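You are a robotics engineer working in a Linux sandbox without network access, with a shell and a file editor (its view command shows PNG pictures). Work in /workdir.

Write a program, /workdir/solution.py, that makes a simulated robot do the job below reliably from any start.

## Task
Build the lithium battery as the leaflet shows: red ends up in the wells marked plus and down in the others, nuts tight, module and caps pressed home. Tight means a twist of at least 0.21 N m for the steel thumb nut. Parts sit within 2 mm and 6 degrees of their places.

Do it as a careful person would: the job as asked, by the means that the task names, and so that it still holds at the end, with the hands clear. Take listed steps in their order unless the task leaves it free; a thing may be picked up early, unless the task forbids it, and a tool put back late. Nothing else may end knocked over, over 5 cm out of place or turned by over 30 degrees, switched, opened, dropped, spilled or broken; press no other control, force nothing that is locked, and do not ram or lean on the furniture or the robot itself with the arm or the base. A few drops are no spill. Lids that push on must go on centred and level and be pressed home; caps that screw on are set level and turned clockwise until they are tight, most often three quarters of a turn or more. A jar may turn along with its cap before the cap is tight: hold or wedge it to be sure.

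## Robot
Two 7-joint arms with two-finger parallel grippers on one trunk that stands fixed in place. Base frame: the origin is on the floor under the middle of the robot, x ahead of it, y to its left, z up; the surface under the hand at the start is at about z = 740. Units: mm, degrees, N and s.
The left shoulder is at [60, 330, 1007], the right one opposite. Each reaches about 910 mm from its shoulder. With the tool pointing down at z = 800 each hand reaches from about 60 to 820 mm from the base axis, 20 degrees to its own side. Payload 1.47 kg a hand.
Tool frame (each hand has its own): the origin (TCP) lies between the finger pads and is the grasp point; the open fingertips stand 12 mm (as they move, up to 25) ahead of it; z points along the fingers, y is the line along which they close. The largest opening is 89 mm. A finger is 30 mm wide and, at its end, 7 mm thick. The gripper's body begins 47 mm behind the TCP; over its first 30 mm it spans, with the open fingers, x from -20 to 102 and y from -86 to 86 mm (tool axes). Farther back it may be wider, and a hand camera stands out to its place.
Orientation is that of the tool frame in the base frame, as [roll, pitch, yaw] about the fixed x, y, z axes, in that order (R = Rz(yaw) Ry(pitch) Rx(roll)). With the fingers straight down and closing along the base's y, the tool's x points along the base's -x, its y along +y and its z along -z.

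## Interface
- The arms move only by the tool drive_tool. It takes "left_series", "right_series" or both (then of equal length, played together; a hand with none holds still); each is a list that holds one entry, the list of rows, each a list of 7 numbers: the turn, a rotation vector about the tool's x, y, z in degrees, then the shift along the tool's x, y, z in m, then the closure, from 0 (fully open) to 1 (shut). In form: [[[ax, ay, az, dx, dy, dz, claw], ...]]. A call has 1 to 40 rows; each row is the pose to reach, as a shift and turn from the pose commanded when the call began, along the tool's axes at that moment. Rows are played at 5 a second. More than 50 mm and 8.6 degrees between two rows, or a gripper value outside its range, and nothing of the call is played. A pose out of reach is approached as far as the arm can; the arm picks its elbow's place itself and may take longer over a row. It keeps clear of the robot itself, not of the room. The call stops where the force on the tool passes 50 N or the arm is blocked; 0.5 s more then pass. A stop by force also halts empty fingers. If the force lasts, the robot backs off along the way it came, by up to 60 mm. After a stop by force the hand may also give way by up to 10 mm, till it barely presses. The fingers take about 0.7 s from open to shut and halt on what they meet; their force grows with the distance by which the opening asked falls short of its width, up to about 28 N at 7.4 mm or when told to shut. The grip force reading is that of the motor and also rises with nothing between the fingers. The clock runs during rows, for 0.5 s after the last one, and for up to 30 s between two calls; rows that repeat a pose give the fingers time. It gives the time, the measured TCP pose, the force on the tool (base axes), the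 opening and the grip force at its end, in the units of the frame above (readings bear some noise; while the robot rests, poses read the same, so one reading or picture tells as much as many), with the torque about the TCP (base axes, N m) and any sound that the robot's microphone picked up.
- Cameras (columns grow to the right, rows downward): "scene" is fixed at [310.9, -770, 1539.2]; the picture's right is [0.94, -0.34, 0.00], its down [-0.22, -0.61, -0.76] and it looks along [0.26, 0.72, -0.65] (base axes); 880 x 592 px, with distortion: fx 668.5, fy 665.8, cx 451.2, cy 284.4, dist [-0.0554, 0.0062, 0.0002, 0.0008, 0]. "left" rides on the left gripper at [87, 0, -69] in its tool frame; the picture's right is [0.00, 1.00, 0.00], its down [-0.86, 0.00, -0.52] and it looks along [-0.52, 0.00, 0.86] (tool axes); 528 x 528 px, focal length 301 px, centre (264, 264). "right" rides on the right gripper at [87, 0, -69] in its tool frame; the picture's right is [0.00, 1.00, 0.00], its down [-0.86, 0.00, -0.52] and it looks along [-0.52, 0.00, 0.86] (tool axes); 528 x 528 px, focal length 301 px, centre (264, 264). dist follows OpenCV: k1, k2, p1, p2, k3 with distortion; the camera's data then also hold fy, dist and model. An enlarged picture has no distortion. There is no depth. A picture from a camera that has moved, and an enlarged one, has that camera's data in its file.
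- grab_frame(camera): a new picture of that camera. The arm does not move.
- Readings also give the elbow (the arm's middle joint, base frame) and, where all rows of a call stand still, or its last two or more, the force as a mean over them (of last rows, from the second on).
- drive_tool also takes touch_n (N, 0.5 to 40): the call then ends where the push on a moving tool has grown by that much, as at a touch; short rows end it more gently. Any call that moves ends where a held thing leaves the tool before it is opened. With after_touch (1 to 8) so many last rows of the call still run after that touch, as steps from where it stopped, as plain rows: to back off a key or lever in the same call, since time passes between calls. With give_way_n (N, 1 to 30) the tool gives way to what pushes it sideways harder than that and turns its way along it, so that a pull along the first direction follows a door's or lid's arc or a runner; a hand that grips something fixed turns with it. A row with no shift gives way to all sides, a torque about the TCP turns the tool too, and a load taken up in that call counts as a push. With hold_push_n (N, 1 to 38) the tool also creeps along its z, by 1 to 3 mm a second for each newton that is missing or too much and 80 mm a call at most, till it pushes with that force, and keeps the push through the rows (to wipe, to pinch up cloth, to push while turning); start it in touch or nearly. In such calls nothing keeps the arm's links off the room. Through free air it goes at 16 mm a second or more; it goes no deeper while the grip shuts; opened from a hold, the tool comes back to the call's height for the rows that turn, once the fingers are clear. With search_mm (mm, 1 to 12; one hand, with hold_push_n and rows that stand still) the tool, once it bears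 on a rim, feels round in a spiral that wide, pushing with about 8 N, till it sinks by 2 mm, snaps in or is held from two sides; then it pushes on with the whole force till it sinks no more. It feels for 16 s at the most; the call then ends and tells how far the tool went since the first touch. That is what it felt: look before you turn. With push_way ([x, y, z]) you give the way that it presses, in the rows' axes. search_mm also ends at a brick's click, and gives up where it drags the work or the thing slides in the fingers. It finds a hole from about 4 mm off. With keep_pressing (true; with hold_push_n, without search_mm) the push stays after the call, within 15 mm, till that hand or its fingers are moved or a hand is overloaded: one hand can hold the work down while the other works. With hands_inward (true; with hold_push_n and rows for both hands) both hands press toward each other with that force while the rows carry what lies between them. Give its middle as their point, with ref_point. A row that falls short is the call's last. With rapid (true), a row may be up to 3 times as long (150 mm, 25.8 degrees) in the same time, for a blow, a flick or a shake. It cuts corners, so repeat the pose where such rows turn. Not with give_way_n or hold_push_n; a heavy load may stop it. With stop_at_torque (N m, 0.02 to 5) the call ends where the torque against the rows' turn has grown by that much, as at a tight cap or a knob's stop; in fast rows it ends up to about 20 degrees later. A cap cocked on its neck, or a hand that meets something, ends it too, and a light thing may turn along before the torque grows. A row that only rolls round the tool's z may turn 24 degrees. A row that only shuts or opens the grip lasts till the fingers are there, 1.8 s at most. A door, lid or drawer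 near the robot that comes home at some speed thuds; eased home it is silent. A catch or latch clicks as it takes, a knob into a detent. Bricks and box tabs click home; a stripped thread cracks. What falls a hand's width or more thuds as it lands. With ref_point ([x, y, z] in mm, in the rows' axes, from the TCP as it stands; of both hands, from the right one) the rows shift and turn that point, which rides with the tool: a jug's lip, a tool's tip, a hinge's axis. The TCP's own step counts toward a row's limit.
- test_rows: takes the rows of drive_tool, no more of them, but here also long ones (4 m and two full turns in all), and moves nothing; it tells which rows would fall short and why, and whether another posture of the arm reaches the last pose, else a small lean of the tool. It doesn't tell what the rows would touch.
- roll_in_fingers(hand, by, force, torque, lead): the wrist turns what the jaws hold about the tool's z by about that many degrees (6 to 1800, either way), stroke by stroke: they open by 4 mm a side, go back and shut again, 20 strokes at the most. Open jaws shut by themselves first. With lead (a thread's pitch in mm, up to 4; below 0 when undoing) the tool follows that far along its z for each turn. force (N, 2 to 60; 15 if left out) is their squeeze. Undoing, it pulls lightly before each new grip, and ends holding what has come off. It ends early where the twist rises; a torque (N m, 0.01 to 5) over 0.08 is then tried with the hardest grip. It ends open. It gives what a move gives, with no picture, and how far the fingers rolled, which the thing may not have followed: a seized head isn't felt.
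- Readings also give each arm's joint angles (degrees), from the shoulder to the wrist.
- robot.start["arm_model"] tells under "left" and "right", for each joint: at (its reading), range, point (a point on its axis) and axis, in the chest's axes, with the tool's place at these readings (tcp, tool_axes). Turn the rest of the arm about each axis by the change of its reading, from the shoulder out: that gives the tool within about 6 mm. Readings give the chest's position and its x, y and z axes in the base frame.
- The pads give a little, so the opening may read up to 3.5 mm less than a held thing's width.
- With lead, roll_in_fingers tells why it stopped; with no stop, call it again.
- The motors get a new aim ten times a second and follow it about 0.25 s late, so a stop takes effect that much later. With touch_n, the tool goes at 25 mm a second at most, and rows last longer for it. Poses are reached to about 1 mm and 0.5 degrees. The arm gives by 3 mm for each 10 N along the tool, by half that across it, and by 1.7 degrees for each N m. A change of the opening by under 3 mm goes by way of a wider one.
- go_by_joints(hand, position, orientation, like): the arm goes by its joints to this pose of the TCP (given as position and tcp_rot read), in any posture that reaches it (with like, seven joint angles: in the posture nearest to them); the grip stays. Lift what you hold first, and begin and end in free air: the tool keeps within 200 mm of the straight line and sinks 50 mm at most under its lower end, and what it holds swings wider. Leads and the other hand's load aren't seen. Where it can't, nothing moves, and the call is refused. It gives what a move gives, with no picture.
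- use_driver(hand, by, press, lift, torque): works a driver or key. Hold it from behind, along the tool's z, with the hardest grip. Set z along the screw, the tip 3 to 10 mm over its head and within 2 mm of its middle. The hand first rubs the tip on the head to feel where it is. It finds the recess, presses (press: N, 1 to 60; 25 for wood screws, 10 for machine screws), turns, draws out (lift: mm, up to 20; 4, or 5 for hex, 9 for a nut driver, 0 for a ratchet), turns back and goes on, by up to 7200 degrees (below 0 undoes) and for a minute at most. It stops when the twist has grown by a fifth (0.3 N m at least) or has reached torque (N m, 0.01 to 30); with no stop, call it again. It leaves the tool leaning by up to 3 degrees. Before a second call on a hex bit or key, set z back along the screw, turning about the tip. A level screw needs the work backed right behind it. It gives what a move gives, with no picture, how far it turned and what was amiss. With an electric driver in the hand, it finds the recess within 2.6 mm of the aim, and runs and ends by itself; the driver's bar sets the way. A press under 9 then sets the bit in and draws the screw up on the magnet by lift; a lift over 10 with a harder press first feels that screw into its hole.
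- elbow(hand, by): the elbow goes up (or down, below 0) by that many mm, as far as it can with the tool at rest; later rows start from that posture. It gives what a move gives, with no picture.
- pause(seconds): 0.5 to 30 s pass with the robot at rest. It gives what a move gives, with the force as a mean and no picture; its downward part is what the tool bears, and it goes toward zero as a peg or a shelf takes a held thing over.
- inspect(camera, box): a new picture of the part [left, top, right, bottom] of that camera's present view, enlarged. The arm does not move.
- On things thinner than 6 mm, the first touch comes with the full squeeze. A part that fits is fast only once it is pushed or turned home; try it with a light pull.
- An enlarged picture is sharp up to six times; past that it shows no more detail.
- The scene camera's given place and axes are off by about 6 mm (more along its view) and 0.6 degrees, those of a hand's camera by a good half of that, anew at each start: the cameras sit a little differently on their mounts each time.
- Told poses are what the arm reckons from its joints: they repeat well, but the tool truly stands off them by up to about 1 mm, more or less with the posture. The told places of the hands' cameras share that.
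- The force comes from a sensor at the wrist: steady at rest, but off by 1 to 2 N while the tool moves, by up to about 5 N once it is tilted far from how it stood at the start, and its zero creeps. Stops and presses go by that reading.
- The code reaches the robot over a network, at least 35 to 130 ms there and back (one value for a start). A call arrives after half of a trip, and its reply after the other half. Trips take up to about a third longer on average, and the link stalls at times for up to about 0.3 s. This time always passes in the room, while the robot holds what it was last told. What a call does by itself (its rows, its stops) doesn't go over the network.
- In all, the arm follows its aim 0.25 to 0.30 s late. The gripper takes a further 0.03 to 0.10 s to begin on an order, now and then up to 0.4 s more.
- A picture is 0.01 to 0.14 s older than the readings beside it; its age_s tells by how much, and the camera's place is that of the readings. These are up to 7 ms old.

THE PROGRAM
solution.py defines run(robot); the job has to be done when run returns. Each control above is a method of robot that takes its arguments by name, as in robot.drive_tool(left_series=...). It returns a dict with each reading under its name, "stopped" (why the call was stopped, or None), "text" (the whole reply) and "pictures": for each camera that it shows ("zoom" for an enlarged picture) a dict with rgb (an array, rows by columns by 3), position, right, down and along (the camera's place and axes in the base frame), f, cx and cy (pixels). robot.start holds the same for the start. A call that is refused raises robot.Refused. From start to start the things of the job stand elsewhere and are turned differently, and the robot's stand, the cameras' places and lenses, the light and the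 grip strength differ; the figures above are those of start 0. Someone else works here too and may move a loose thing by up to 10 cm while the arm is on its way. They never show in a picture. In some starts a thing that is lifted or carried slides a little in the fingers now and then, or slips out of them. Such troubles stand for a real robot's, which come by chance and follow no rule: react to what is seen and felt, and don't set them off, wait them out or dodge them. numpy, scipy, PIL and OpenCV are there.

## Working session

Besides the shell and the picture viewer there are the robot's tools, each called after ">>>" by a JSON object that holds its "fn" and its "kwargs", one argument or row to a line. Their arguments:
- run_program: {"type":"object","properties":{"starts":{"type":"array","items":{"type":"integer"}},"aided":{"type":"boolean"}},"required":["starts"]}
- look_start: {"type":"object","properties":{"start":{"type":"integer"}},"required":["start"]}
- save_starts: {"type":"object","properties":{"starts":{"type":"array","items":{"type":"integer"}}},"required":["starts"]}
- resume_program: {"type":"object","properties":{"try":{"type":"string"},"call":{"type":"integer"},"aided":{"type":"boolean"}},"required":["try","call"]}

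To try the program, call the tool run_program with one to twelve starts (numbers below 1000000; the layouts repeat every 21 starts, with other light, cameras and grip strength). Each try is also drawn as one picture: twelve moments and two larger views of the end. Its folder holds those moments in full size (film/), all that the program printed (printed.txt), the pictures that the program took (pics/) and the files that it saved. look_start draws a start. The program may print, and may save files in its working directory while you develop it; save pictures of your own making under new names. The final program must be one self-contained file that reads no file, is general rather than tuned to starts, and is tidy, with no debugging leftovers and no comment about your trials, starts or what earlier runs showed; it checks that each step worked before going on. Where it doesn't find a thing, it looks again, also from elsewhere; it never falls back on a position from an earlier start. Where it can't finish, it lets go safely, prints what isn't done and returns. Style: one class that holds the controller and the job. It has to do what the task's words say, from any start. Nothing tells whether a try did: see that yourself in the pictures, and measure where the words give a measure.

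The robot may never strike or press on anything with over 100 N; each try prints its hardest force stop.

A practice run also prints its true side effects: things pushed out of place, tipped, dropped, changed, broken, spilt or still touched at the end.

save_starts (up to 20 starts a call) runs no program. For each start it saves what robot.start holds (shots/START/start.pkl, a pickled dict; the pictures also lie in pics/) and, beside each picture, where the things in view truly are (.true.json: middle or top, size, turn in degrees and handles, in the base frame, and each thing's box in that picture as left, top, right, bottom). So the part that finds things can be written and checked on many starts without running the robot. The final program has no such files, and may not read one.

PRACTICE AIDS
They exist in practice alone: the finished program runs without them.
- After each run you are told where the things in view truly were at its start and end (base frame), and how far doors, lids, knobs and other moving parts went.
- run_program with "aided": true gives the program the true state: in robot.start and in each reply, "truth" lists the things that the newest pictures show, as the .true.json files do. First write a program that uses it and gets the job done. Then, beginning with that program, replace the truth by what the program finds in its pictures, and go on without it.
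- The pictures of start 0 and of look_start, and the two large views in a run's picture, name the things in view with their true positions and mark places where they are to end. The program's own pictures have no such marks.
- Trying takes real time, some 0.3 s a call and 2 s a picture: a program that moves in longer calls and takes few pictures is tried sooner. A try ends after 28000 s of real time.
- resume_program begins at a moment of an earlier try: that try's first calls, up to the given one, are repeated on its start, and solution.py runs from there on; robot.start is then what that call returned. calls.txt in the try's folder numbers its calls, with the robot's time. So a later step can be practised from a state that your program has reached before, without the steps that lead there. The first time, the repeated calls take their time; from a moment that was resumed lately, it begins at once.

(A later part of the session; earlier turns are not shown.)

>>> {"fn": "run_program", "kwargs": {
  "starts": [0,2,3,5,6,7,11,12,13,14,17,18]
}}

```text
start 0: the program ran to its end; ended at 569 s after 335 calls; force stops 0; side effects: none; picture: runs/023_start0/film.png
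truly, at the start (base frame, mm): lithium cell middle [317.0, 301.0, 775.0], turned 61.0 degrees; lithium cell middle [598.0, 340.0, 775.0], turned -16.0 degrees; lithium cell middle [415.0, 162.0, 786.0], turned 25.0 degrees; lithium cell middle [481.0, 286.0, 786.0], turned -166.0 degrees; lithium cell middle [669.0, 363.0, 775.0], turned -80.0 degrees; lithium cell middle [481.0, 162.0, 786.0], turned 51.0 degrees; lithium cell middle [539.0, 372.0, 756.0], turned 179.0 degrees; lithium cell middle [547.0, 224.0, 786.0], turned 44.0 degrees; lithium cell middle [547.0, 162.0, 786.0], turned -51.0 degrees; lithium cell middle [741.0, 247.0, 756.0], turned -91.0 degrees; lithium cell middle [613.0, 224.0, 786.0], turned -3.0 degrees; lithium cell middle [747.0, 200.0, 756.0], turned -90.0 degrees; cell divider middle [520.0, -239.0, 784.0], turned 0.0 degrees; contact lid middle [439.0, -56.0, 765.0], turned 96.0 degrees; steel thumb nut middle [734.0, -381.0, 751.0], turned -111.0 degrees; steel thumb nut middle [701.0, -282.0, 751.0], turned 64.0 degrees
truly, at the end (base frame, mm): lithium cell middle [317.0, 301.0, 775.0], turned 61.0 degrees; lithium cell middle [598.0, 340.0, 775.0], turned -16.0 degrees; lithium cell middle [415.0, 162.0, 786.0], turned 25.0 degrees; lithium cell middle [481.0, 286.0, 786.0], turned -166.0 degrees; lithium cell middle [669.0, 363.0, 775.0], turned -80.0 degrees; lithium cell middle [481.0, 162.0, 786.0], turned 51.0 degrees; lithium cell middle [539.0, 372.0, 756.0], turned 179.0 degrees; lithium cell middle [547.0, 224.0, 786.0], turned 44.0 degrees; lithium cell middle [547.0, 162.0, 786.0], turned -51.0 degrees; lithium cell middle [741.0, 247.0, 756.0], turned -91.0 degrees; lithium cell middle [613.0, 224.0, 786.0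], turned -3.0 degrees; lithium cell middle [747.0, 200.0, 756.0], turned -90.0 degrees; cell divider middle [520.0, -239.0, 784.0], turned 0.0 degrees; contact lid middle [439.0, -50.0, 765.0], turned 96.0 degrees; steel thumb nut middle [651.0, -261.0, 762.0], turned -60.0 degrees; steel thumb nut middle [701.0, -281.0, 751.0], turned 64.0 degrees

start 2: the program ran to its end; ended at 578 s after 422 calls; force stops 0; side effects: none; picture: runs/023_start2/film.png
truly, at the start (base frame, mm): lithium cell middle [395.0, 319.0, 775.0], turned 33.0 degrees; lithium cell middle [273.0, 157.0, 775.0], turned 135.0 degrees; lithium cell middle [365.0, 112.0, 786.0], turned 25.0 degrees; lithium cell middle [431.0, 236.0, 786.0], turned -166.0 degrees; lithium cell middle [515.0, 303.0, 775.0], turned 116.0 degrees; lithium cell middle [431.0, 112.0, 786.0], turned 51.0 degrees; lithium cell middle [299.0, 245.0, 786.0], turned -116.0 degrees; lithium cell middle [497.0, 174.0, 786.0], turned 44.0 degrees; lithium cell middle [497.0, 112.0, 786.0], turned -51.0 degrees; lithium cell middle [334.0, 303.0, 775.0], turned -33.0 degrees; lithium cell middle [563.0, 174.0, 786.0], turned -3.0 degrees; lithium cell middle [648.0, 122.0, 775.0], turned -90.0 degrees; cell divider middle [470.0, -289.0, 784.0], turned 0.0 degrees; contact lid middle [375.0, -89.0, 765.0], turned -90.0 degrees; steel thumb nut middle [417.0, -461.0, 752.0], turned 163.0 degrees; steel thumb nut middle [612.0, -467.0, 751.0], turned 137.0 degrees
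truly, at the end (base frame, mm): lithium cell middle [395.0, 319.0, 775.0], turned 33.0 degrees; lithium cell middle [273.0, 157.0, 775.0], turned 135.0 degrees; lithium cell middle [365.0, 112.0, 786.0], turned 25.0 degrees; lithium cell middle [431.0, 236.0, 786.0], turned -166.0 degrees; lithium cell middle [515.0, 303.0, 775.0], turned 116.0 degrees; lithium cell middle [431.0, 112.0, 786.0], turned 51.0 degrees; lithium cell middle [299.0, 245.0, 786.0], turned -116.0 degrees; lithium cell middle [497.0, 174.0, 786.0], turned 44.0 degrees; lithium cell middle [497.0, 112.0, 786.0], turned -51.0 degrees; lithium cell middle [334.0, 303.0, 775.0], turned -33.0 degrees; lithium cell middle [563.0, 174.0, 786.0], turned -3.0 degrees; lithium cell middle [648.0, 122.0, 775.0], turned -90.0 degrees; cell divider middle [470.0, -289.0, 784.0], turned 0.0 degrees; contact lid middle [374.0, -94.0, 765.0], turned -90.0 degrees; steel thumb nut middle [647.0, -526.0, 751.0], turned 149.0 degrees; steel thumb nut middle [612.0, -466.0, 751.0], turned 137.0 degrees
Trouble: the black cap slipped out of the fingers
Trouble: the black cap is not where it was
Trouble: the black cap is not where it was
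Trouble: the black cap is not where it was
Trouble: the black cap is not where it was
Stopped, as a step failed again and again.  Not done: black cap (1 x), red cap (1 x)

start 3: the program ran to its end; ended at 709 s after 434 calls; force stops 0; side effects: none; picture: runs/023_start3/film.png
truly, at the start (base frame, mm): lithium cell middle [560.0, 383.0, 756.0], turned -180.0 degrees; lithium cell middle [575.0, 250.0, 786.0], turned -136.0 degrees; lithium cell middle [315.0, 162.0, 786.0], turned 25.0 degrees; lithium cell middle [381.0, 286.0, 786.0], turned -166.0 degrees; lithium cell middle [253.0, 228.0, 786.0], turned 145.0 degrees; lithium cell middle [381.0, 162.0, 786.0], turned 51.0 degrees; lithium cell middle [610.0, 91.0, 775.0], turned -15.0 degrees; lithium cell middle [447.0, 224.0, 786.0], turned 44.0 degrees; lithium cell middle [447.0, 162.0, 786.0], turned -51.0 degrees; lithium cell middle [405.0, 360.0, 775.0], turned -85.0 degrees; lithium cell middle [513.0, 224.0, 786.0], turned -3.0 degrees; lithium cell middle [332.0, 355.0, 775.0], turned 22.0 degrees; cell divider middle [420.0, -239.0, 784.0], turned 0.0 degrees; contact lid middle [325.0, -39.0, 765.0], turned -90.0 degrees; steel thumb nut middle [370.0, -451.0, 751.0], turned 17.0 degrees; steel thumb nut middle [612.0, -102.0, 751.0], turned 75.0 degrees
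truly, at the end (base frame, mm): lithium cell middle [560.0, 383.0, 756.0], turned -180.0 degrees; lithium cell middle [575.0, 250.0, 786.0], turned -136.0 degrees; lithium cell middle [315.0, 162.0, 786.0], turned 25.0 degrees; lithium cell middle [381.0, 286.0, 786.0], turned -166.0 degrees; lithium cell middle [253.0, 228.0, 786.0], turned 145.0 degrees; lithium cell middle [381.0, 162.0, 786.0], turned 51.0 degrees; lithium cell middle [610.0, 91.0, 775.0], turned -15.0 degrees; lithium cell middle [447.0, 224.0, 786.0], turned 44.0 degrees; lithium cell middle [447.0, 162.0, 786.0], turned -51.0 degrees; lithium cell middle [405.0, 360.0, 775.0], turned -85.0 degrees; lithium cell middle [513.0, 224.0, 786.0], turned -3.0 degrees; lithium cell middle [332.0, 355.0, 775.0], turned 22.0 degrees; cell divider middle [420.0, -239.0, 784.0], turned 0.0 degrees; contact lid middle [326.0, -39.0, 765.0], turned -90.0 degrees; steel thumb nut middle [311.0, -462.0, 751.0], turned -165.0 degrees; steel thumb nut middle [607.0, -26.0, 751.0], turned 75.0 degrees
Trouble: the nut is not where it was

start 5: the program ran to its end; ended at 616 s after 421 calls; force stops 0; side effects: none; picture: runs/023_start5/film.png
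truly, at the start (base frame, mm): lithium cell middle [343.0, 179.0, 786.0], turned -90.0 degrees; lithium cell middle [323.0, -26.0, 775.0], turned 126.0 degrees; lithium cell middle [415.0, 162.0, 786.0], turned 25.0 degrees; lithium cell middle [481.0, 286.0, 786.0], turned -166.0 degrees; lithium cell middle [320.0, 286.0, 775.0], turned 59.0 degrees; lithium cell middle [481.0, 162.0, 786.0], turned 51.0 degrees; lithium cell middle [490.0, 367.0, 775.0], turned -42.0 degrees; lithium cell middle [547.0, 224.0, 786.0], turned 44.0 degrees; lithium cell middle [547.0, 162.0, 786.0], turned -51.0 degrees; lithium cell middle [613.0, 224.0, 786.0], turned -3.0 degrees; lithium cell middle [674.0, 363.0, 775.0], turned 2.0 degrees; cell divider middle [520.0, -239.0, 784.0], turned 0.0 degrees; contact lid middle [425.0, -39.0, 765.0], turned -90.0 degrees; steel thumb nut middle [465.0, -294.0, 762.0], turned 26.0 degrees; steel thumb nut middle [556.0, -416.0, 754.0], turned 179.0 degrees; balancer module middle [715.0, -122.0, 751.0], turned 53.0 degrees
truly, at the end (base frame, mm): lithium cell middle [343.0, 179.0, 786.0], turned -90.0 degrees; lithium cell middle [323.0, -26.0, 775.0], turned 126.0 degrees; lithium cell middle [415.0, 162.0, 786.0], turned 25.0 degrees; lithium cell middle [481.0, 286.0, 786.0], turned -166.0 degrees; lithium cell middle [320.0, 286.0, 775.0], turned 59.0 degrees; lithium cell middle [481.0, 162.0, 786.0], turned 51.0 degrees; lithium cell middle [490.0, 367.0, 775.0], turned -42.0 degrees; lithium cell middle [547.0, 224.0, 786.0], turned 44.0 degrees; lithium cell middle [547.0, 162.0, 786.0], turned -51.0 degrees; lithium cell middle [613.0, 224.0, 786.0], turned -3.0 degrees; lithium cell middle [674.0, 363.0, 775.0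], turned 2.0 degrees; cell divider middle [520.0, -239.0, 784.0], turned 0.0 degrees; contact lid middle [422.0, -35.0, 765.0], turned -93.0 degrees; steel thumb nut middle [466.0, -293.0, 762.0], turned 26.0 degrees; steel thumb nut middle [684.0, -488.0, 751.0], turned 121.0 degrees; balancer module middle [422.0, -35.0, 781.0], turned -93.0 degrees
Trouble: the nut is not where it was
Trouble: the nut is not where it was
Trouble: the nut is not where it was

start 6: the program ran to its end; ended at 486 s after 315 calls; force stops 0; side effects: none; picture: runs/023_start6/film.png
truly, at the start (base frame, mm): lithium cell middle [589.0, 331.0, 775.0], turned -7.0 degrees; lithium cell middle [551.0, 319.0, 756.0], turned 180.0 degrees; lithium cell middle [365.0, 112.0, 786.0], turned 25.0 degrees; lithium cell middle [431.0, 236.0, 786.0], turned -166.0 degrees; lithium cell middle [676.0, 111.0, 756.0], turned -91.0 degrees; lithium cell middle [431.0, 112.0, 786.0], turned 51.0 degrees; lithium cell middle [351.0, 303.0, 775.0], turned 33.0 degrees; lithium cell middle [497.0, 174.0, 786.0], turned 44.0 degrees; lithium cell middle [497.0, 112.0, 786.0], turned -51.0 degrees; lithium cell middle [446.0, 314.0, 775.0], turned 37.0 degrees; lithium cell middle [563.0, 174.0, 786.0], turned -3.0 degrees; lithium cell middle [623.0, 163.0, 786.0], turned -84.0 degrees; cell divider middle [470.0, -289.0, 784.0], turned 0.0 degrees; contact lid middle [375.0, -89.0, 765.0], turned -90.0 degrees; steel thumb nut middle [273.0, -236.0, 754.0], turned 91.0 degrees; steel thumb nut middle [625.0, -235.0, 762.0], turned -38.0 degrees
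truly, at the end (base frame, mm): lithium cell middle [589.0, 331.0, 775.0], turned -7.0 degrees; lithium cell middle [551.0, 319.0, 756.0], turned 180.0 degrees; lithium cell middle [365.0, 112.0, 786.0], turned 25.0 degrees; lithium cell middle [431.0, 236.0, 786.0], turned -166.0 degrees; lithium cell middle [676.0, 111.0, 756.0], turned -91.0 degrees; lithium cell middle [431.0, 112.0, 786.0], turned 51.0 degrees; lithium cell middle [351.0, 303.0, 775.0], turned 33.0 degrees; lithium cell middle [497.0, 174.0, 786.0], turned 44.0 degrees; lithium cell middle [497.0, 112.0, 786.0], turned -51.0 degrees; lithium cell middle [446.0, 314.0, 775.0], turned 37.0 degrees; lithium cell middle [563.0, 174.0, 786.0], turned -3.0 degrees; lithium cell middle [623.0, 163.0, 786.0], turned -84.0 degrees; cell divider middle [470.0, -289.0, 784.0], turned 0.0 degrees; contact lid middle [375.0, -89.0, 765.0], turned -90.0 degrees; steel thumb nut middle [273.0, -236.0, 754.0], turned 91.0 degrees; steel thumb nut middle [625.0, -235.0, 762.0], turned -38.0 degrees
Trouble: the nut is not where it was
Trouble: the nut is not where it was
Trouble: the nut is not where it was
Trouble: the nut is not where it was
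Trouble: the nut is not where it was
Stopped, as a step failed again and again.  Not done: nut (2 x), module (1 x), black cap (1 x), red cap (1 x)

start 7: the program ran to its end; ended at 15 s after 5 calls; force stops 0; side effects: none; picture: runs/023_start7/film.png
truly, at the start (base frame, mm): lithium cell middle [481.0, 291.0, 775.0], turned -61.0 degrees; lithium cell middle [457.0, 214.0, 786.0], turned -55.0 degrees; lithium cell middle [515.0, 112.0, 786.0], turned 25.0 degrees; lithium cell middle [581.0, 236.0, 786.0], turned -166.0 degrees; lithium cell middle [697.0, 327.0, 775.0], turned -24.0 degrees; lithium cell middle [581.0, 112.0, 786.0], turned 51.0 degrees; lithium cell middle [623.0, 334.0, 775.0], turned -108.0 degrees; lithium cell middle [647.0, 174.0, 786.0], turned 44.0 degrees; lithium cell middle [647.0, 112.0, 786.0], turned -51.0 degrees; lithium cell middle [802.0, 165.0, 775.0], turned 22.0 degrees; lithium cell middle [713.0, 174.0, 786.0], turned -3.0 degrees; lithium cell middle [775.0, 239.0, 786.0], turned 5.0 degrees; cell divider middle [620.0, -289.0, 784.0], turned 0.0 degrees; contact lid middle [525.0, -89.0, 765.0], turned -90.0 degrees; steel thumb nut middle [773.0, -291.0, 762.0], turned -162.0 degrees; steel thumb nut middle [672.0, -478.0, 751.0], turned 2.0 degrees
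truly, at the end (base frame, mm): lithium cell middle [481.0, 291.0, 775.0], turned -61.0 degrees; lithium cell middle [457.0, 214.0, 786.0], turned -55.0 degrees; lithium cell middle [515.0, 112.0, 786.0], turned 25.0 degrees; lithium cell middle [581.0, 236.0, 786.0], turned -166.0 degrees; lithium cell middle [697.0, 327.0, 775.0], turned -24.0 degrees; lithium cell middle [581.0, 112.0, 786.0], turned 51.0 degrees; lithium cell middle [623.0, 334.0, 775.0], turned -108.0 degrees; lithium cell middle [647.0, 174.0, 786.0], turned 44.0 degrees; lithium cell middle [647.0, 112.0, 786.0], turned -51.0 degrees; lithium cell middle [802.0, 165.0, 775.0], turned 22.0 degrees; lithium cell middle [713.0, 174.0, 786.0], turned -3.0 degrees; lithium cell middle [775.0, 239.0, 786.0], turned 5.0 degrees; cell divider middle [620.0, -289.0, 784.0], turned 0.0 degrees; contact lid middle [525.0, -89.0, 765.0], turned -90.0 degrees; steel thumb nut middle [773.0, -291.0, 762.0], turned -162.0 degrees; steel thumb nut middle [672.0, -478.0, 751.0], turned 2.0 degrees
Stopped, as the left hand was stopped: stopped (left hand): the arm was blocked (forearm on something outside); the commanded pose is now the measured one.  Not done: nut (2 x), module (1 x), black cap (1 x), red cap (1 x)

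start 11: the program ran to its end; ended at 428 s after 280 calls; force stops 0; side effects: none; picture: runs/023_start11/film.png
truly, at the start (base frame, mm): lithium cell middle [318.0, 257.0, 775.0], turned 12.0 degrees; lithium cell middle [340.0, 349.0, 775.0], turned -8.0 degrees; lithium cell middle [415.0, 162.0, 786.0], turned 25.0 degrees; lithium cell middle [481.0, 286.0, 786.0], turned -166.0 degrees; lithium cell middle [572.0, 356.0, 775.0], turned 2.0 degrees; lithium cell middle [481.0, 162.0, 786.0], turned 51.0 degrees; lithium cell middle [708.0, 154.0, 775.0], turned 50.0 degrees; lithium cell middle [547.0, 224.0, 786.0], turned 44.0 degrees; lithium cell middle [547.0, 162.0, 786.0], turned -51.0 degrees; lithium cell middle [492.0, 340.0, 775.0], turned 171.0 degrees; lithium cell middle [613.0, 224.0, 786.0], turned -3.0 degrees; lithium cell middle [320.0, 197.0, 775.0], turned 54.0 degrees; cell divider middle [520.0, -239.0, 784.0], turned 0.0 degrees; contact lid middle [425.0, -39.0, 765.0], turned -90.0 degrees; steel thumb nut middle [369.0, -363.0, 762.0], turned -106.0 degrees; steel thumb nut middle [469.0, -461.0, 751.0], turned 171.0 degrees
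truly, at the end (base frame, mm): lithium cell middle [318.0, 257.0, 775.0], turned 12.0 degrees; lithium cell middle [340.0, 349.0, 775.0], turned -8.0 degrees; lithium cell middle [415.0, 162.0, 786.0], turned 25.0 degrees; lithium cell middle [481.0, 286.0, 786.0], turned -166.0 degrees; lithium cell middle [572.0, 356.0, 775.0], turned 2.0 degrees; lithium cell middle [481.0, 162.0, 786.0], turned 51.0 degrees; lithium cell middle [708.0, 154.0, 775.0], turned 50.0 degrees; lithium cell middle [547.0, 224.0, 786.0], turned 44.0 degrees; lithium cell middle [547.0, 162.0, 786.0], turned -51.0 degrees; lithium cell middle [492.0, 340.0, 775.0], turned 171.0 degrees; lithium cell middle [613.0, 224.0, 786.0], turned -3.0 degrees; lithium cell middle [320.0, 197.0, 775.0], turned 54.0 degrees; cell divider middle [520.0, -239.0, 784.0], turned 0.0 degrees; contact lid middle [425.0, -39.0, 765.0], turned -90.0 degrees; steel thumb nut middle [371.0, -363.0, 762.0], turned -106.0 degrees; steel thumb nut middle [470.0, -462.0, 751.0], turned 171.0 degrees

start 12: the program ran to its end; ended at 361 s after 256 calls; force stops 0; side effects: none; picture: runs/023_start12/film.png
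truly, at the start (base frame, mm): lithium cell middle [538.0, 372.0, 775.0], turned -75.0 degrees; lithium cell middle [360.0, 215.0, 786.0], turned -69.0 degrees; lithium cell middle [415.0, 162.0, 786.0], turned 25.0 degrees; lithium cell middle [481.0, 286.0, 786.0], turned -166.0 degrees; lithium cell middle [700.0, 102.0, 775.0], turned 40.0 degrees; lithium cell middle [481.0, 162.0, 786.0], turned 51.0 degrees; lithium cell middle [377.0, 281.0, 786.0], turned -163.0 degrees; lithium cell middle [547.0, 224.0, 786.0], turned 44.0 degrees; lithium cell middle [547.0, 162.0, 786.0], turned -51.0 degrees; lithium cell middle [597.0, 370.0, 775.0], turned 112.0 degrees; lithium cell middle [613.0, 224.0, 786.0], turned -3.0 degrees; lithium cell middle [674.0, 317.0, 786.0], turned 159.0 degrees; cell divider middle [520.0, -239.0, 784.0], turned 0.0 degrees; contact lid middle [425.0, -39.0, 765.0], turned -90.0 degrees; steel thumb nut middle [651.0, -305.0, 762.0], turned -91.0 degrees; steel thumb nut middle [499.0, -363.0, 762.0], turned -120.0 degrees
truly, at the end (base frame, mm): lithium cell middle [538.0, 372.0, 775.0], turned -75.0 degrees; lithium cell middle [360.0, 215.0, 786.0], turned -69.0 degrees; lithium cell middle [415.0, 162.0, 786.0], turned 25.0 degrees; lithium cell middle [481.0, 286.0, 786.0], turned -166.0 degrees; lithium cell middle [700.0, 102.0, 775.0], turned 40.0 degrees; lithium cell middle [481.0, 162.0, 786.0], turned 51.0 degrees; lithium cell middle [377.0, 281.0, 786.0], turned -163.0 degrees; lithium cell middle [547.0, 224.0, 786.0], turned 44.0 degrees; lithium cell middle [547.0, 162.0, 786.0], turned -51.0 degrees; lithium cell middle [597.0, 370.0, 775.0], turned 112.0 degrees; lithium cell middle [613.0, 224.0, 786.0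], turned -3.0 degrees; lithium cell middle [674.0, 317.0, 786.0], turned 159.0 degrees; cell divider middle [520.0, -239.0, 784.0], turned 0.0 degrees; contact lid middle [420.0, -40.0, 765.0], turned -86.0 degrees; steel thumb nut middle [652.0, -303.0, 762.0], turned -91.0 degrees; steel thumb nut middle [500.0, -363.0, 762.0], turned -120.0 degrees

start 13: the program ran to its end; ended at 429 s after 302 calls; force stops 0; side effects: none; picture: runs/023_start13/film.png
truly, at the start (base frame, mm): lithium cell middle [473.0, 331.0, 786.0], turned 4.0 degrees; lithium cell middle [634.0, 427.0, 775.0], turned -78.0 degrees; lithium cell middle [515.0, 212.0, 786.0], turned 25.0 degrees; lithium cell middle [581.0, 336.0, 786.0], turned -166.0 degrees; lithium cell middle [571.0, 414.0, 775.0], turned 63.0 degrees; lithium cell middle [581.0, 212.0, 786.0], turned 51.0 degrees; lithium cell middle [797.0, 205.0, 775.0], turned -105.0 degrees; lithium cell middle [647.0, 274.0, 786.0], turned 44.0 degrees; lithium cell middle [647.0, 212.0, 786.0], turned -51.0 degrees; lithium cell middle [776.0, 406.0, 775.0], turned -99.0 degrees; lithium cell middle [713.0, 274.0, 786.0], turned -3.0 degrees; lithium cell middle [796.0, 23.0, 775.0], turned 124.0 degrees; cell divider middle [620.0, -189.0, 784.0], turned 0.0 degrees; contact lid middle [525.0, 11.0, 765.0], turned -90.0 degrees; steel thumb nut middle [449.0, -316.0, 762.0], turned 14.0 degrees; steel thumb nut middle [628.0, -266.0, 762.0], turned 79.0 degrees
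truly, at the end (base frame, mm): lithium cell middle [473.0, 331.0, 786.0], turned 4.0 degrees; lithium cell middle [634.0, 427.0, 775.0], turned -78.0 degrees; lithium cell middle [515.0, 212.0, 786.0], turned 25.0 degrees; lithium cell middle [581.0, 336.0, 786.0], turned -166.0 degrees; lithium cell middle [571.0, 414.0, 775.0], turned 63.0 degrees; lithium cell middle [581.0, 212.0, 786.0], turned 51.0 degrees; lithium cell middle [797.0, 205.0, 775.0], turned -105.0 degrees; lithium cell middle [647.0, 274.0, 786.0], turned 44.0 degrees; lithium cell middle [647.0, 212.0, 786.0], turned -51.0 degrees; lithium cell middle [776.0, 406.0, 775.0], turned -99.0 degrees; lithium cell middle [713.0, 274.0, 786.0], turned -3.0 degrees; lithium cell middle [796.0, 23.0, 775.0], turned 124.0 degrees; cell divider middle [620.0, -189.0, 784.0], turned 0.0 degrees; contact lid middle [526.0, 11.0, 765.0], turned -90.0 degrees; steel thumb nut middle [449.0, -316.0, 762.0], turned 14.0 degrees; steel thumb nut middle [603.0, 23.0, 762.0], turned 49.0 degrees

start 14: the program ran to its end; ended at 696 s after 447 calls; force stops 0; side effects: none; picture: runs/023_start14/film.png
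truly, at the start (base frame, mm): lithium cell middle [279.0, 346.0, 775.0], turned 71.0 degrees; lithium cell middle [254.0, 272.0, 786.0], turned -94.0 degrees; lithium cell middle [315.0, 162.0, 786.0], turned 25.0 degrees; lithium cell middle [381.0, 286.0, 786.0], turned -166.0 degrees; lithium cell middle [608.0, 211.0, 775.0], turned -161.0 degrees; lithium cell middle [381.0, 162.0, 786.0], turned 51.0 degrees; lithium cell middle [485.0, 353.0, 775.0], turned 20.0 degrees; lithium cell middle [447.0, 224.0, 786.0], turned 44.0 degrees; lithium cell middle [447.0, 162.0, 786.0], turned -51.0 degrees; lithium cell middle [551.0, 284.0, 786.0], turned -21.0 degrees; lithium cell middle [513.0, 224.0, 786.0], turned -3.0 degrees; lithium cell middle [608.0, -17.0, 775.0], turned 142.0 degrees; cell divider middle [420.0, -239.0, 784.0], turned 0.0 degrees; contact lid middle [325.0, -39.0, 765.0], turned -90.0 degrees; steel thumb nut middle [591.0, -78.0, 753.0], turned -71.0 degrees; steel thumb nut middle [394.0, -417.0, 754.0], turned -179.0 degrees
truly, at the end (base frame, mm): lithium cell middle [279.0, 346.0, 775.0], turned 71.0 degrees; lithium cell middle [254.0, 272.0, 786.0], turned -94.0 degrees; lithium cell middle [315.0, 162.0, 786.0], turned 25.0 degrees; lithium cell middle [381.0, 286.0, 786.0], turned -166.0 degrees; lithium cell middle [608.0, 211.0, 775.0], turned -161.0 degrees; lithium cell middle [381.0, 162.0, 786.0], turned 51.0 degrees; lithium cell middle [485.0, 353.0, 775.0], turned 20.0 degrees; lithium cell middle [447.0, 224.0, 786.0], turned 44.0 degrees; lithium cell middle [447.0, 162.0, 786.0], turned -51.0 degrees; lithium cell middle [551.0, 284.0, 786.0], turned -21.0 degrees; lithium cell middle [513.0, 224.0, 786.0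], turned -3.0 degrees; lithium cell middle [608.0, -17.0, 775.0], turned 142.0 degrees; cell divider middle [420.0, -239.0, 784.0], turned 0.0 degrees; contact lid middle [329.0, -36.0, 765.0], turned -92.0 degrees; steel thumb nut middle [582.0, -490.0, 751.0], turned -136.0 degrees; steel thumb nut middle [552.0, -264.0, 762.0], turned 115.0 degrees
Trouble: the nut is not where it was
Trouble: the nut is not where it was

start 17: the program ran to its end; ended at 585 s after 387 calls; force stops 0; side effects: none; picture: runs/023_start17/film.png
truly, at the start (base frame, mm): lithium cell middle [488.0, 390.0, 756.0], turned -2.0 degrees; lithium cell middle [685.0, 363.0, 775.0], turned 48.0 degrees; lithium cell middle [515.0, 162.0, 786.0], turned 25.0 degrees; lithium cell middle [581.0, 286.0, 786.0], turned -166.0 degrees; lithium cell middle [581.0, 224.0, 786.0], turned -137.0 degrees; lithium cell middle [581.0, 162.0, 786.0], turned 51.0 degrees; lithium cell middle [680.0, 306.0, 786.0], turned 102.0 degrees; lithium cell middle [647.0, 224.0, 786.0], turned 44.0 degrees; lithium cell middle [647.0, 162.0, 786.0], turned -51.0 degrees; lithium cell middle [574.0, 342.0, 775.0], turned 94.0 degrees; lithium cell middle [713.0, 224.0, 786.0], turned -3.0 degrees; lithium cell middle [455.0, 174.0, 786.0], turned 57.0 degrees; cell divider middle [620.0, -239.0, 784.0], turned 0.0 degrees; contact lid middle [497.0, -36.0, 765.0], turned -77.0 degrees; steel thumb nut middle [795.0, -128.0, 751.0], turned -73.0 degrees; steel thumb nut middle [496.0, -433.0, 751.0], turned 20.0 degrees
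truly, at the end (base frame, mm): lithium cell middle [488.0, 390.0, 756.0], turned -2.0 degrees; lithium cell middle [685.0, 363.0, 775.0], turned 48.0 degrees; lithium cell middle [515.0, 162.0, 786.0], turned 25.0 degrees; lithium cell middle [581.0, 286.0, 786.0], turned -166.0 degrees; lithium cell middle [581.0, 224.0, 786.0], turned -137.0 degrees; lithium cell middle [581.0, 162.0, 786.0], turned 51.0 degrees; lithium cell middle [680.0, 306.0, 786.0], turned 102.0 degrees; lithium cell middle [647.0, 224.0, 786.0], turned 44.0 degrees; lithium cell middle [647.0, 162.0, 786.0], turned -51.0 degrees; lithium cell middle [574.0, 342.0, 775.0], turned 94.0 degrees; lithium cell middle [713.0, 224.0, 786.0], turned -3.0 degrees; lithium cell middle [455.0, 174.0, 786.0], turned 57.0 degrees; cell divider middle [620.0, -239.0, 784.0], turned 0.0 degrees; contact lid middle [493.0, -38.0, 765.0], turned -78.0 degrees; steel thumb nut middle [738.0, -432.0, 751.0], turned -121.0 degrees; balancer module middle [493.0, -37.0, 781.0], turned -78.0 degrees
Trouble: the nut is not where it was

start 18: the program ran to its end; ended at 498 s after 315 calls; force stops 0; side effects: none; picture: runs/023_start18/film.png
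truly, at the start (base frame, mm): lithium cell middle [316.0, 285.0, 775.0], turned -1.0 degrees; lithium cell middle [699.0, 98.0, 775.0], turned -78.0 degrees; lithium cell middle [415.0, 212.0, 786.0], turned 25.0 degrees; lithium cell middle [481.0, 336.0, 786.0], turned -166.0 degrees; lithium cell middle [699.0, 157.0, 775.0], turned 24.0 degrees; lithium cell middle [481.0, 212.0, 786.0], turned 51.0 degrees; lithium cell middle [445.0, 400.0, 775.0], turned 46.0 degrees; lithium cell middle [547.0, 274.0, 786.0], turned 44.0 degrees; lithium cell middle [547.0, 212.0, 786.0], turned -51.0 degrees; lithium cell middle [737.0, 300.0, 756.0], turned 91.0 degrees; lithium cell middle [613.0, 274.0, 786.0], turned -3.0 degrees; lithium cell middle [475.0, 149.0, 786.0], turned -59.0 degrees; cell divider middle [520.0, -189.0, 784.0], turned 0.0 degrees; contact lid middle [357.0, 11.0, 765.0], turned -91.0 degrees; steel thumb nut middle [515.0, -366.0, 754.0], turned -179.0 degrees; steel thumb nut middle [708.0, -190.0, 751.0], turned 25.0 degrees
truly, at the end (base frame, mm): lithium cell middle [316.0, 285.0, 775.0], turned -1.0 degrees; lithium cell middle [699.0, 98.0, 775.0], turned -78.0 degrees; lithium cell middle [415.0, 212.0, 786.0], turned 25.0 degrees; lithium cell middle [481.0, 336.0, 786.0], turned -166.0 degrees; lithium cell middle [699.0, 157.0, 775.0], turned 24.0 degrees; lithium cell middle [481.0, 212.0, 786.0], turned 51.0 degrees; lithium cell middle [445.0, 400.0, 775.0], turned 46.0 degrees; lithium cell middle [547.0, 274.0, 786.0], turned 44.0 degrees; lithium cell middle [547.0, 212.0, 786.0], turned -51.0 degrees; lithium cell middle [737.0, 300.0, 756.0], turned 91.0 degrees; lithium cell middle [613.0, 274.0, 786.0], turned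 -3.0 degrees; lithium cell middle [475.0, 149.0, 786.0], turned -59.0 degrees; cell divider middle [520.0, -189.0, 784.0], turned 0.0 degrees; contact lid middle [357.0, 11.0, 765.0], turned -91.0 degrees; steel thumb nut middle [515.0, -366.0, 754.0], turned -179.0 degrees; steel thumb nut middle [708.0, -190.0, 751.0], turned 25.0 degrees
Trouble: the nut is not where it was
Trouble: the nut is not where it was
Trouble: the nut is not where it was
Trouble: the nut is not where it was
Trouble: the nut is not where it was
Stopped, as a step failed again and again.  Not done: nut (2 x), module (1 x), black cap (1 x), red cap (1 x)
```

```bash
cd /workdir; cat runs/023_start7/trace.txt | cut -c1-250; cat runs/023_start7/calls.txt | cut -c1-400 | head; for s in 12; do awk '/== bring module/{c++} c>=1' runs/023_start$s/trace.txt | cut -c1-170 | sed 's/ v\[.*\]//' ; done
```

```text
  #1 t4 r go_by [ 450.5 -199.8 1190.1] g88.8 F[ 0.2  0.2 -0.1] Mz-0.01   
  #2 t6 l go_by [ 521.1  118.6 1064.6] g88.8 F[ 0.2  0.  -0.1] Mz-0.01   
  #3 t10 l go_by [ 519.8  200.  1099.9] g88.8 F[0.1 0.2 0.4] Mz0.00   
  #4 go_by_joints TROUBLE the left hand was stopped: stopped (left hand): the arm was blocked (forearm on something outside); the commanded pose is now the measured one :: the left forearm leant on something, up to 121 N | hardest press of base, trun
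  #5 t14 l go_by [ 341.2  362.6 1169.5] g88.8 F[-0.2  0.  -0.1] Mz0.01   hardest press of base, trunk or arm so far: 83 N | stops so far: 1
== end call 5 t14 done 0
1 3.9 s go_by_joints
2 6.0 s go_by_joints
3 10.1 s go_by_joints
4 12.6 s go_by_joints
5 14.5 s go_by_joints
== bring module call 130 t202 done 3
  #131 t204 r go_by [ 468.7 -361.5  915.9] g36.8 F[ 0.  -0.6 -0.1] Mz0.00   
  #134 t207 r go_by [ 459.9 -421.3  915.4] g36.8 F[-0.1 -0.4  0.1] Mz-0.01   
    search module q1.00 n140
EXAMINED module [ 433.2 -387.   769. ] t0 q1.00
PLAN module right final=True cost0.4 [ 433. -387.  769.]->[426. -39. 786.] lean 0/0 w67.6 grip[-0.   0.  13.1] 0.3s
  #137 t210 r drive1 [ 459.9 -421.2  915.4] g78.0 F[-0.1 -0.3  0.1] Mz0.00   
  #138 t213 r go_by [ 433.3 -386.9  915.8] g78.0 F[-0.3 -0.7 -0.1] Mz0.00   
    follow module True q0.92 n140 d[-0.1 -0.1  0. ] r[ 0. -0. -0.] at [ 433.1 -387.2  769. ]
  #142 t215 r drive3 [ 433.7 -387.4  803.2] g78.0 F[-0.3 -0.2  0.3] Mz-0.02   
    follow module True q1.00 n70 d[0.3 0.  0. ] r[ 0.  -0.  -0.1] at [ 433.4 -387.1  769. ]
  #145 t218 r drive6 [ 433.6 -387.2  782.3] g78.0 F[ 0.1 -0.5  0.3] Mz-0.01 {'touch_n': 4}  
  #146 t220 r drive1 [ 433.7 -387.3  782.6] g68.0 F[ 0.3 -0.9 -0.2] Mz-0.01   
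  #147 t221 r drive4 [ 433.7 -387.3  916.4] g68.0 F[-0.2 -0.5 -0.4] Mz-0.03   
  #148 t224 r go_by [426.4 -38.8 916.9] g68.0 F[ 0.   0.1 -0.1] Mz0.00   
    follow module True q0.79 n82 d[-0.1 -0.1  0.1] r[-0.2  1.3 -0.2] at [426.1 -39.6 903.5]
    follow holder True q0.98 n729 d[0.1 0.7 0. ] r[-0.  0. -0.] at [426.1 -38.6 751. ]
  #152 t226 r drive3 [426.9 -38.6 820.5] g68.0 F[ 0.  -0.4 -0.1] Mz-0.01   
    follow module True q0.86 n83 d[-0.1  0.2  0. ] r[-0.1 -0.7 -0.1] at [426.6 -39.  807.2]
    follow holder True q0.94 n399 d[-0.1  0.   0. ] r[-0. -0.  0.] at [426.1 -38.6 751. ]
  #156 t230 r drive13 [426.6 -38.4 806.3] g68.0 F[ 0.7  0.  -1.7] Mz-0.03 {'touch_n': 4} STOP stopped in row 11 (right hand): the force on the t 
  #157 t244 r drive6 [420.1 -39.7 799.7] g68.0 F[ 0.2 -1.1  1.5] Mz-0.04 {'hold_push_n': 22, 'search_mm': 3} STOP stopped in row 6 (right hand): it sank and bears a the r
  #158 t245 r drive1 [420.1 -39.7 799.8] g68.0 F[ 0.4 -1.2  0.7] Mz-0.02   
  #159 t246 r drive1 [420.  -39.8 799.7] g78.0 F[ 0.1 -0.8  0.2] Mz-0.01   
  #160 t247 r drive3 [419.6 -39.7 901.9] g78.0 F[-0.3 -0.7 -0.3] Mz-0.01   
    follow holder True q0.89 n506 d[-5.4 -1.4  0. ] r[-0.  -0.   3.7] at [420.7 -40.  751. ]
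    follow module True q0.96 n140 d[-0.4  0.3  0.1] r[-0.2 -0.9 -0.2] at [420.3 -39.7 786.6]
== bring black cap call 163 t248 done 4
  #164 t252 r go_by [ 649.3 -383.6  894.1] g78.0 F[ 0.5 -0.6  0.1] Mz-0.02   
  #167 t255 r go_by [ 640.7 -443.2  894.2] g78.0 F[ 0.3 -0.6  0.2] Mz-0.01   
    search black cap q0.89 n46
EXAMINED black cap [ 613.8 -409.7  749.7] t90 q0.89
PLAN black cap right final=False cost14.1 [ 614. -410.  750.]->[ 697. -428.  750.] lean 30/60 w19.7 grip[-1.8 -0.  25.5] 5.2s
  #170 t263 r drive1 [ 640.8 -443.1  894.4] g30.4 F[ 0.2 -0.8  0.3] Mz-0.02   
  #171 t265 r go_by [ 611.1 -423.   916.1] g30.4 F[ 0.2 -0.6  0.3] Mz0.02   
    follow cell True q0.90 n79 d[0.9 3.1 0. ] r[-0.  0. -0.] at [701.  106.1 775. ]
    follow cell True q0.83 n24 d[0.  3.5 0. ] r[-0. -0.  0.] at [480.7 166.1 785.8]
    follow cell True q0.79 n52 d[-2.2  4.2  0. ] r[-0. -0.  0.] at [412.4 166.7 785.8]
    follow cell True q0.86 n61 d[0.1 6.9 0. ] r[-0.  -0.  -0.1] at [673.7 325.5 784.5]
    follow cell True q0.84 n38 d[ 2.7 -1.8 -0. ] r[ 0. -0.  0.] at [379.2 279.6 786. ]
    follow black cap True q0.95 n42 d[ 0.5  0.5 -0. ] r[ 0.  -0.  -1.1] at [ 614.2 -409.3  749.7]
  #175 t268 r drive3 [ 611.2 -424.   799.3] g30.4 F[ 0.5 -0.4  0.1] Mz0.05   
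    follow black cap None q0.94 n19 d[0. 0. 0.] r[0. 0. 0.] at [ 614.2 -409.3  749.7]
  #178 t271 r drive8 [ 611.7 -423.4  770.9] g30.4 F[ 0.6 -0.6  0. ] Mz0.05 {'touch_n': 4}  
  #179 t272 r drive1 [ 611.7 -423.4  770.8] g19.6 F[ 0.6 -0.2  0. ] Mz0.05   
  #180 t274 r drive4 [ 611.4 -423.8  915.4] g19.6 F[ 0.4 -0.2 -0.7] Mz0.03   
  #181 t279 r go_by [ 691.7 -448.5  909.6] g19.6 F[ 0.6 -0.2 -0.3] Mz0.09   
    follow black cap None q1.00 n6 d[0. 0. 0.] r[0. 0. 0.] at [ 697.2 -427.9  895.3]
  #184 t281 r drive3 [ 692.7 -449.2  782.5] g19.6 F[ 0.9 -0.5  0.6] Mz0.13   
  #185 t283 r drive5 [ 692.1 -448.6  767. ] g19.6 F[ 0.5 -0.2  0.2] Mz0.07 {'touch_n': 4} STOP stopped in row 5 (right hand): the force on the to 
  #186 t284 r drive1 [ 692.1 -448.6  766.9] g29.6 F[ 0.1 -0.4 -0.2] Mz0.03   
  #187 t286 r drive4 [ 691.6 -449.   910.2] g29.6 F[ 0.7 -0.3 -0.3] Mz0.10   
  #188 t289 r go_by [ 732.4 -403.   896. ] g29.6 F[ 0.2 -0.8  0.1] Mz-0.01   
  #191 t292 r go_by [ 722.8 -462.9  896.9] g29.6 F[ 0.3 -0.4  0.1] Mz0.00   
    search black cap q1.00 n40
EXAMINED black cap [ 697.3 -429.8  750. ] t0 q1.00
PLAN black cap right final=True cost0.7 [ 697. -430.  750.]->[381.  56. 775.] lean 0/0 w19.7 grip[ 7. -0. 19.] 1.2s
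  #194 t297 r go_by [ 690.  -429.6  913.4] g29.6 F[ 0.1 -0.7  0.2] Mz0.00   
    follow black cap True q1.00 n44 d[0.2 0.1 0. ] r[-0. -0.  0.] at [ 697.4 -429.6  750. ]
  #198 t300 r drive3 [ 691.  -429.7  795.2] g29.6 F[ 0.3 -0.9  0.1] Mz-0.01   
    follow black cap True q1.00 n20 d[0.1 0.1 0. ] r[ 0. -0.  0.] at [ 697.5 -429.5  750. ]
  #201 t303 r drive7 [ 691.1 -429.5  769.3] g29.6 F[ 0.4 -1.2 -0.2] Mz-0.01 {'touch_n': 4}  
  #202 t305 r drive1 [ 691.  -429.2  769.5] g20.0 F[ 0.5 -1.6  1.8] Mz-0.01   
  #203 t306 r drive4 [ 690.7 -429.7  914.6] g20.0 F[ 0.3 -0.7  0. ] Mz-0.01   
  #204 t309 r go_by [381.2  48.8 913.9] g20.0 F[ 0.3 -0.9 -0.5] Mz-0.01   
    follow black cap None q1.00 n13 d[0. 0. 0.] r[0. 0. 0.] at [381.4  55.7 894.9]
    follow holder True q0.96 n447 d[-0.2  0.4  0. ] r[-0. -0.  0.] at [420.5 -39.6 751. ]
  #208 t311 r drive3 [381.8  49.8 820.5] g20.0 F[-0.1 -0.4  0.2] Mz0.00   
    follow black cap None q0.83 n12 d[0. 0. 0.] r[0. 0. 0.] at [381.2  56.3 800.5]
    follow holder True q0.93 n272 d[0.3 0.  0. ] r[-0. -0. -0.] at [420.8 -39.6 751. ]
  #212 t315 r drive10 [381.7  49.9 796.1] g20.0 F[ 0.  -0.4  0.7] Mz0.00 {'touch_n': 4} STOP stopped in row 10 (right hand): the force on the t 
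  #213 t317 r drive6 [382.   50.2 795. ] g20.0 F[-4.5 -7.  14.4] Mz0.01 {'hold_push_n': 15}  heard: snap
  #214 t318 r drive1 [381.9  50.2 795. ] g20.0 F[-1.3 -1.3  5.6] Mz-0.01   
  #215 t319 r drive1 [381.9  50.1 794.9] g30.0 F[ 0.  -0.9  0.1] Mz-0.01   
  #216 t320 r drive3 [381.   48.4 907.2] g30.0 F[ 0.  -0.9 -0.1] Mz-0.02   
    follow holder True q0.95 n333 d[-0.4 -0.1  0. ] r[-0.  -0.  -0.1] at [420.4 -39.7 751. ]
    follow black cap True q0.63 n40 d[-0.2  0.  -0. ] r[ 0. -0.  0.] at [381.1  56.  775.5]
== bring red cap call 219 t321 done 5
  #220 t324 r go_by [ 404.7 -270.8  906.3] g30.0 F[ 0.  -0.8  0.4] Mz0.00   
  #223 t328 r go_by [ 408.7 -331.5  905.3] g30.0 F[-0.4 -0.7  0. ] Mz0.00   
    search red cap q1.00 n40
EXAMINED red cap [ 376.6 -304.1  761. ] t0 q1.00
PLAN red cap right final=True cost0.8 [ 377. -304.  761.]->[ 394. -140.  776.] lean 0/0 w19.7 grip[ 7. -0. 22.] 1.6s
  #226 t333 r go_by [ 369.8 -304.2  917.1] g30.0 F[-0.1 -1.2  0.1] Mz0.00   
    follow red cap True q1.00 n40 d[-0.1  0.5  0. ] r[-0.  0. -0.] at [ 376.6 -303.7  761. ]
  #230 t336 r drive3 [ 369.1 -303.9  805.8] g30.0 F[ 0.  -0.6  0.3] Mz0.00   
    follow red cap True q1.00 n20 d[ 0.2 -0.2 -0. ] r[-0. -0. -0.] at [ 376.7 -303.8  761. ]
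  #233 t338 r drive6 [ 369.6 -303.8  782.6] g30.0 F[ 0.3 -0.4  0. ] Mz-0.01 {'touch_n': 4}  
  #234 t340 r drive1 [ 369.5 -303.8  782.6] g20.0 F[-0.3 -0.4 -0.1] Mz0.00   
  #235 t341 r drive4 [ 368.5 -303.8  916.3] g20.0 F[-0.1 -0.3 -0.4] Mz-0.01   
  #236 t343 r go_by [ 392.5 -145.8  916.9] g20.0 F[ 0.1 -0.8 -0.3] Mz-0.01   
    follow red cap None q1.00 n14 d[0. 0. 0.] r[0. 0. 0.] at [ 393.8 -139.2  895.3]
    follow holder True q0.96 n298 d[ 0.2 -0.3  0. ] r[-0.1 -0.   0.1] at [420.6 -39.9 751. ]
  #240 t345 r drive3 [ 392.5 -146.4  822.1] g20.0 F[ 0.1 -0.3 -0.2] Mz-0.01   
    follow red cap None q0.84 n14 d[0. 0. 0.] r[0. 0. 0.] at [ 394.1 -139.9  800.3]
    follow holder True q1.00 n251 d[0.3 0.4 0. ] r[-0.1 -0.  -0. ] at [420.8 -39.6 751. ]
  #244 t349 r drive10 [ 392.7 -146.1  798.2] g20.0 F[-0.4 -0.4  0.1] Mz0.00 {'touch_n': 4} STOP stopped in row 10 (right hand): the force on the t 
  #245 t351 r drive6 [ 392.8 -146.4  797. ] g20.0 F[-6.5 -4.5 15.1] Mz0.04 {'hold_push_n': 15}  heard: snap
  #246 t352 r drive1 [ 392.7 -146.4  797. ] g20.0 F[0.4 0.3 2.2] Mz0.00   
  #247 t353 r drive1 [ 391.9 -146.9  796.1] g30.0 F[-0.4 -0.9  0.3] Mz-0.01   
  #248 t354 r drive3 [ 390.9 -147.1  908.7] g30.0 F[-0.2 -0.7 -0.4] Mz-0.02   
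    follow holder True q0.95 n261 d[-0.4 -0.2  0. ] r[-0.1 -0.   0. ] at [420.5 -39.7 751. ]
    follow red cap False q0.49 n38 d[0. 0. 0.] r[0. 0. 0.] at [ 393.8 -139.6  775.6]
  #252 t358 r go_by [ 445.2 -110.8  945.6] g30.0 F[-0.1 -0.7 -0.3] Mz-0.02   
    follow holder True q0.93 n351 d[-0.  -0.1  0. ] r[-0. -0. -0.] at [420.5 -39.9 751. ]
    follow red cap True q0.76 n38 d[ 0.3  0.1 -0. ] r[-0.  -0.1  0. ] at [ 394.1 -139.6  775.6]
  #256 t361 r go_by [ 339.8 -362.6 1170.6] g30.0 F[ 0.  -0.4 -0.1] Mz-0.02   
== end call 256 t361 done 6
```

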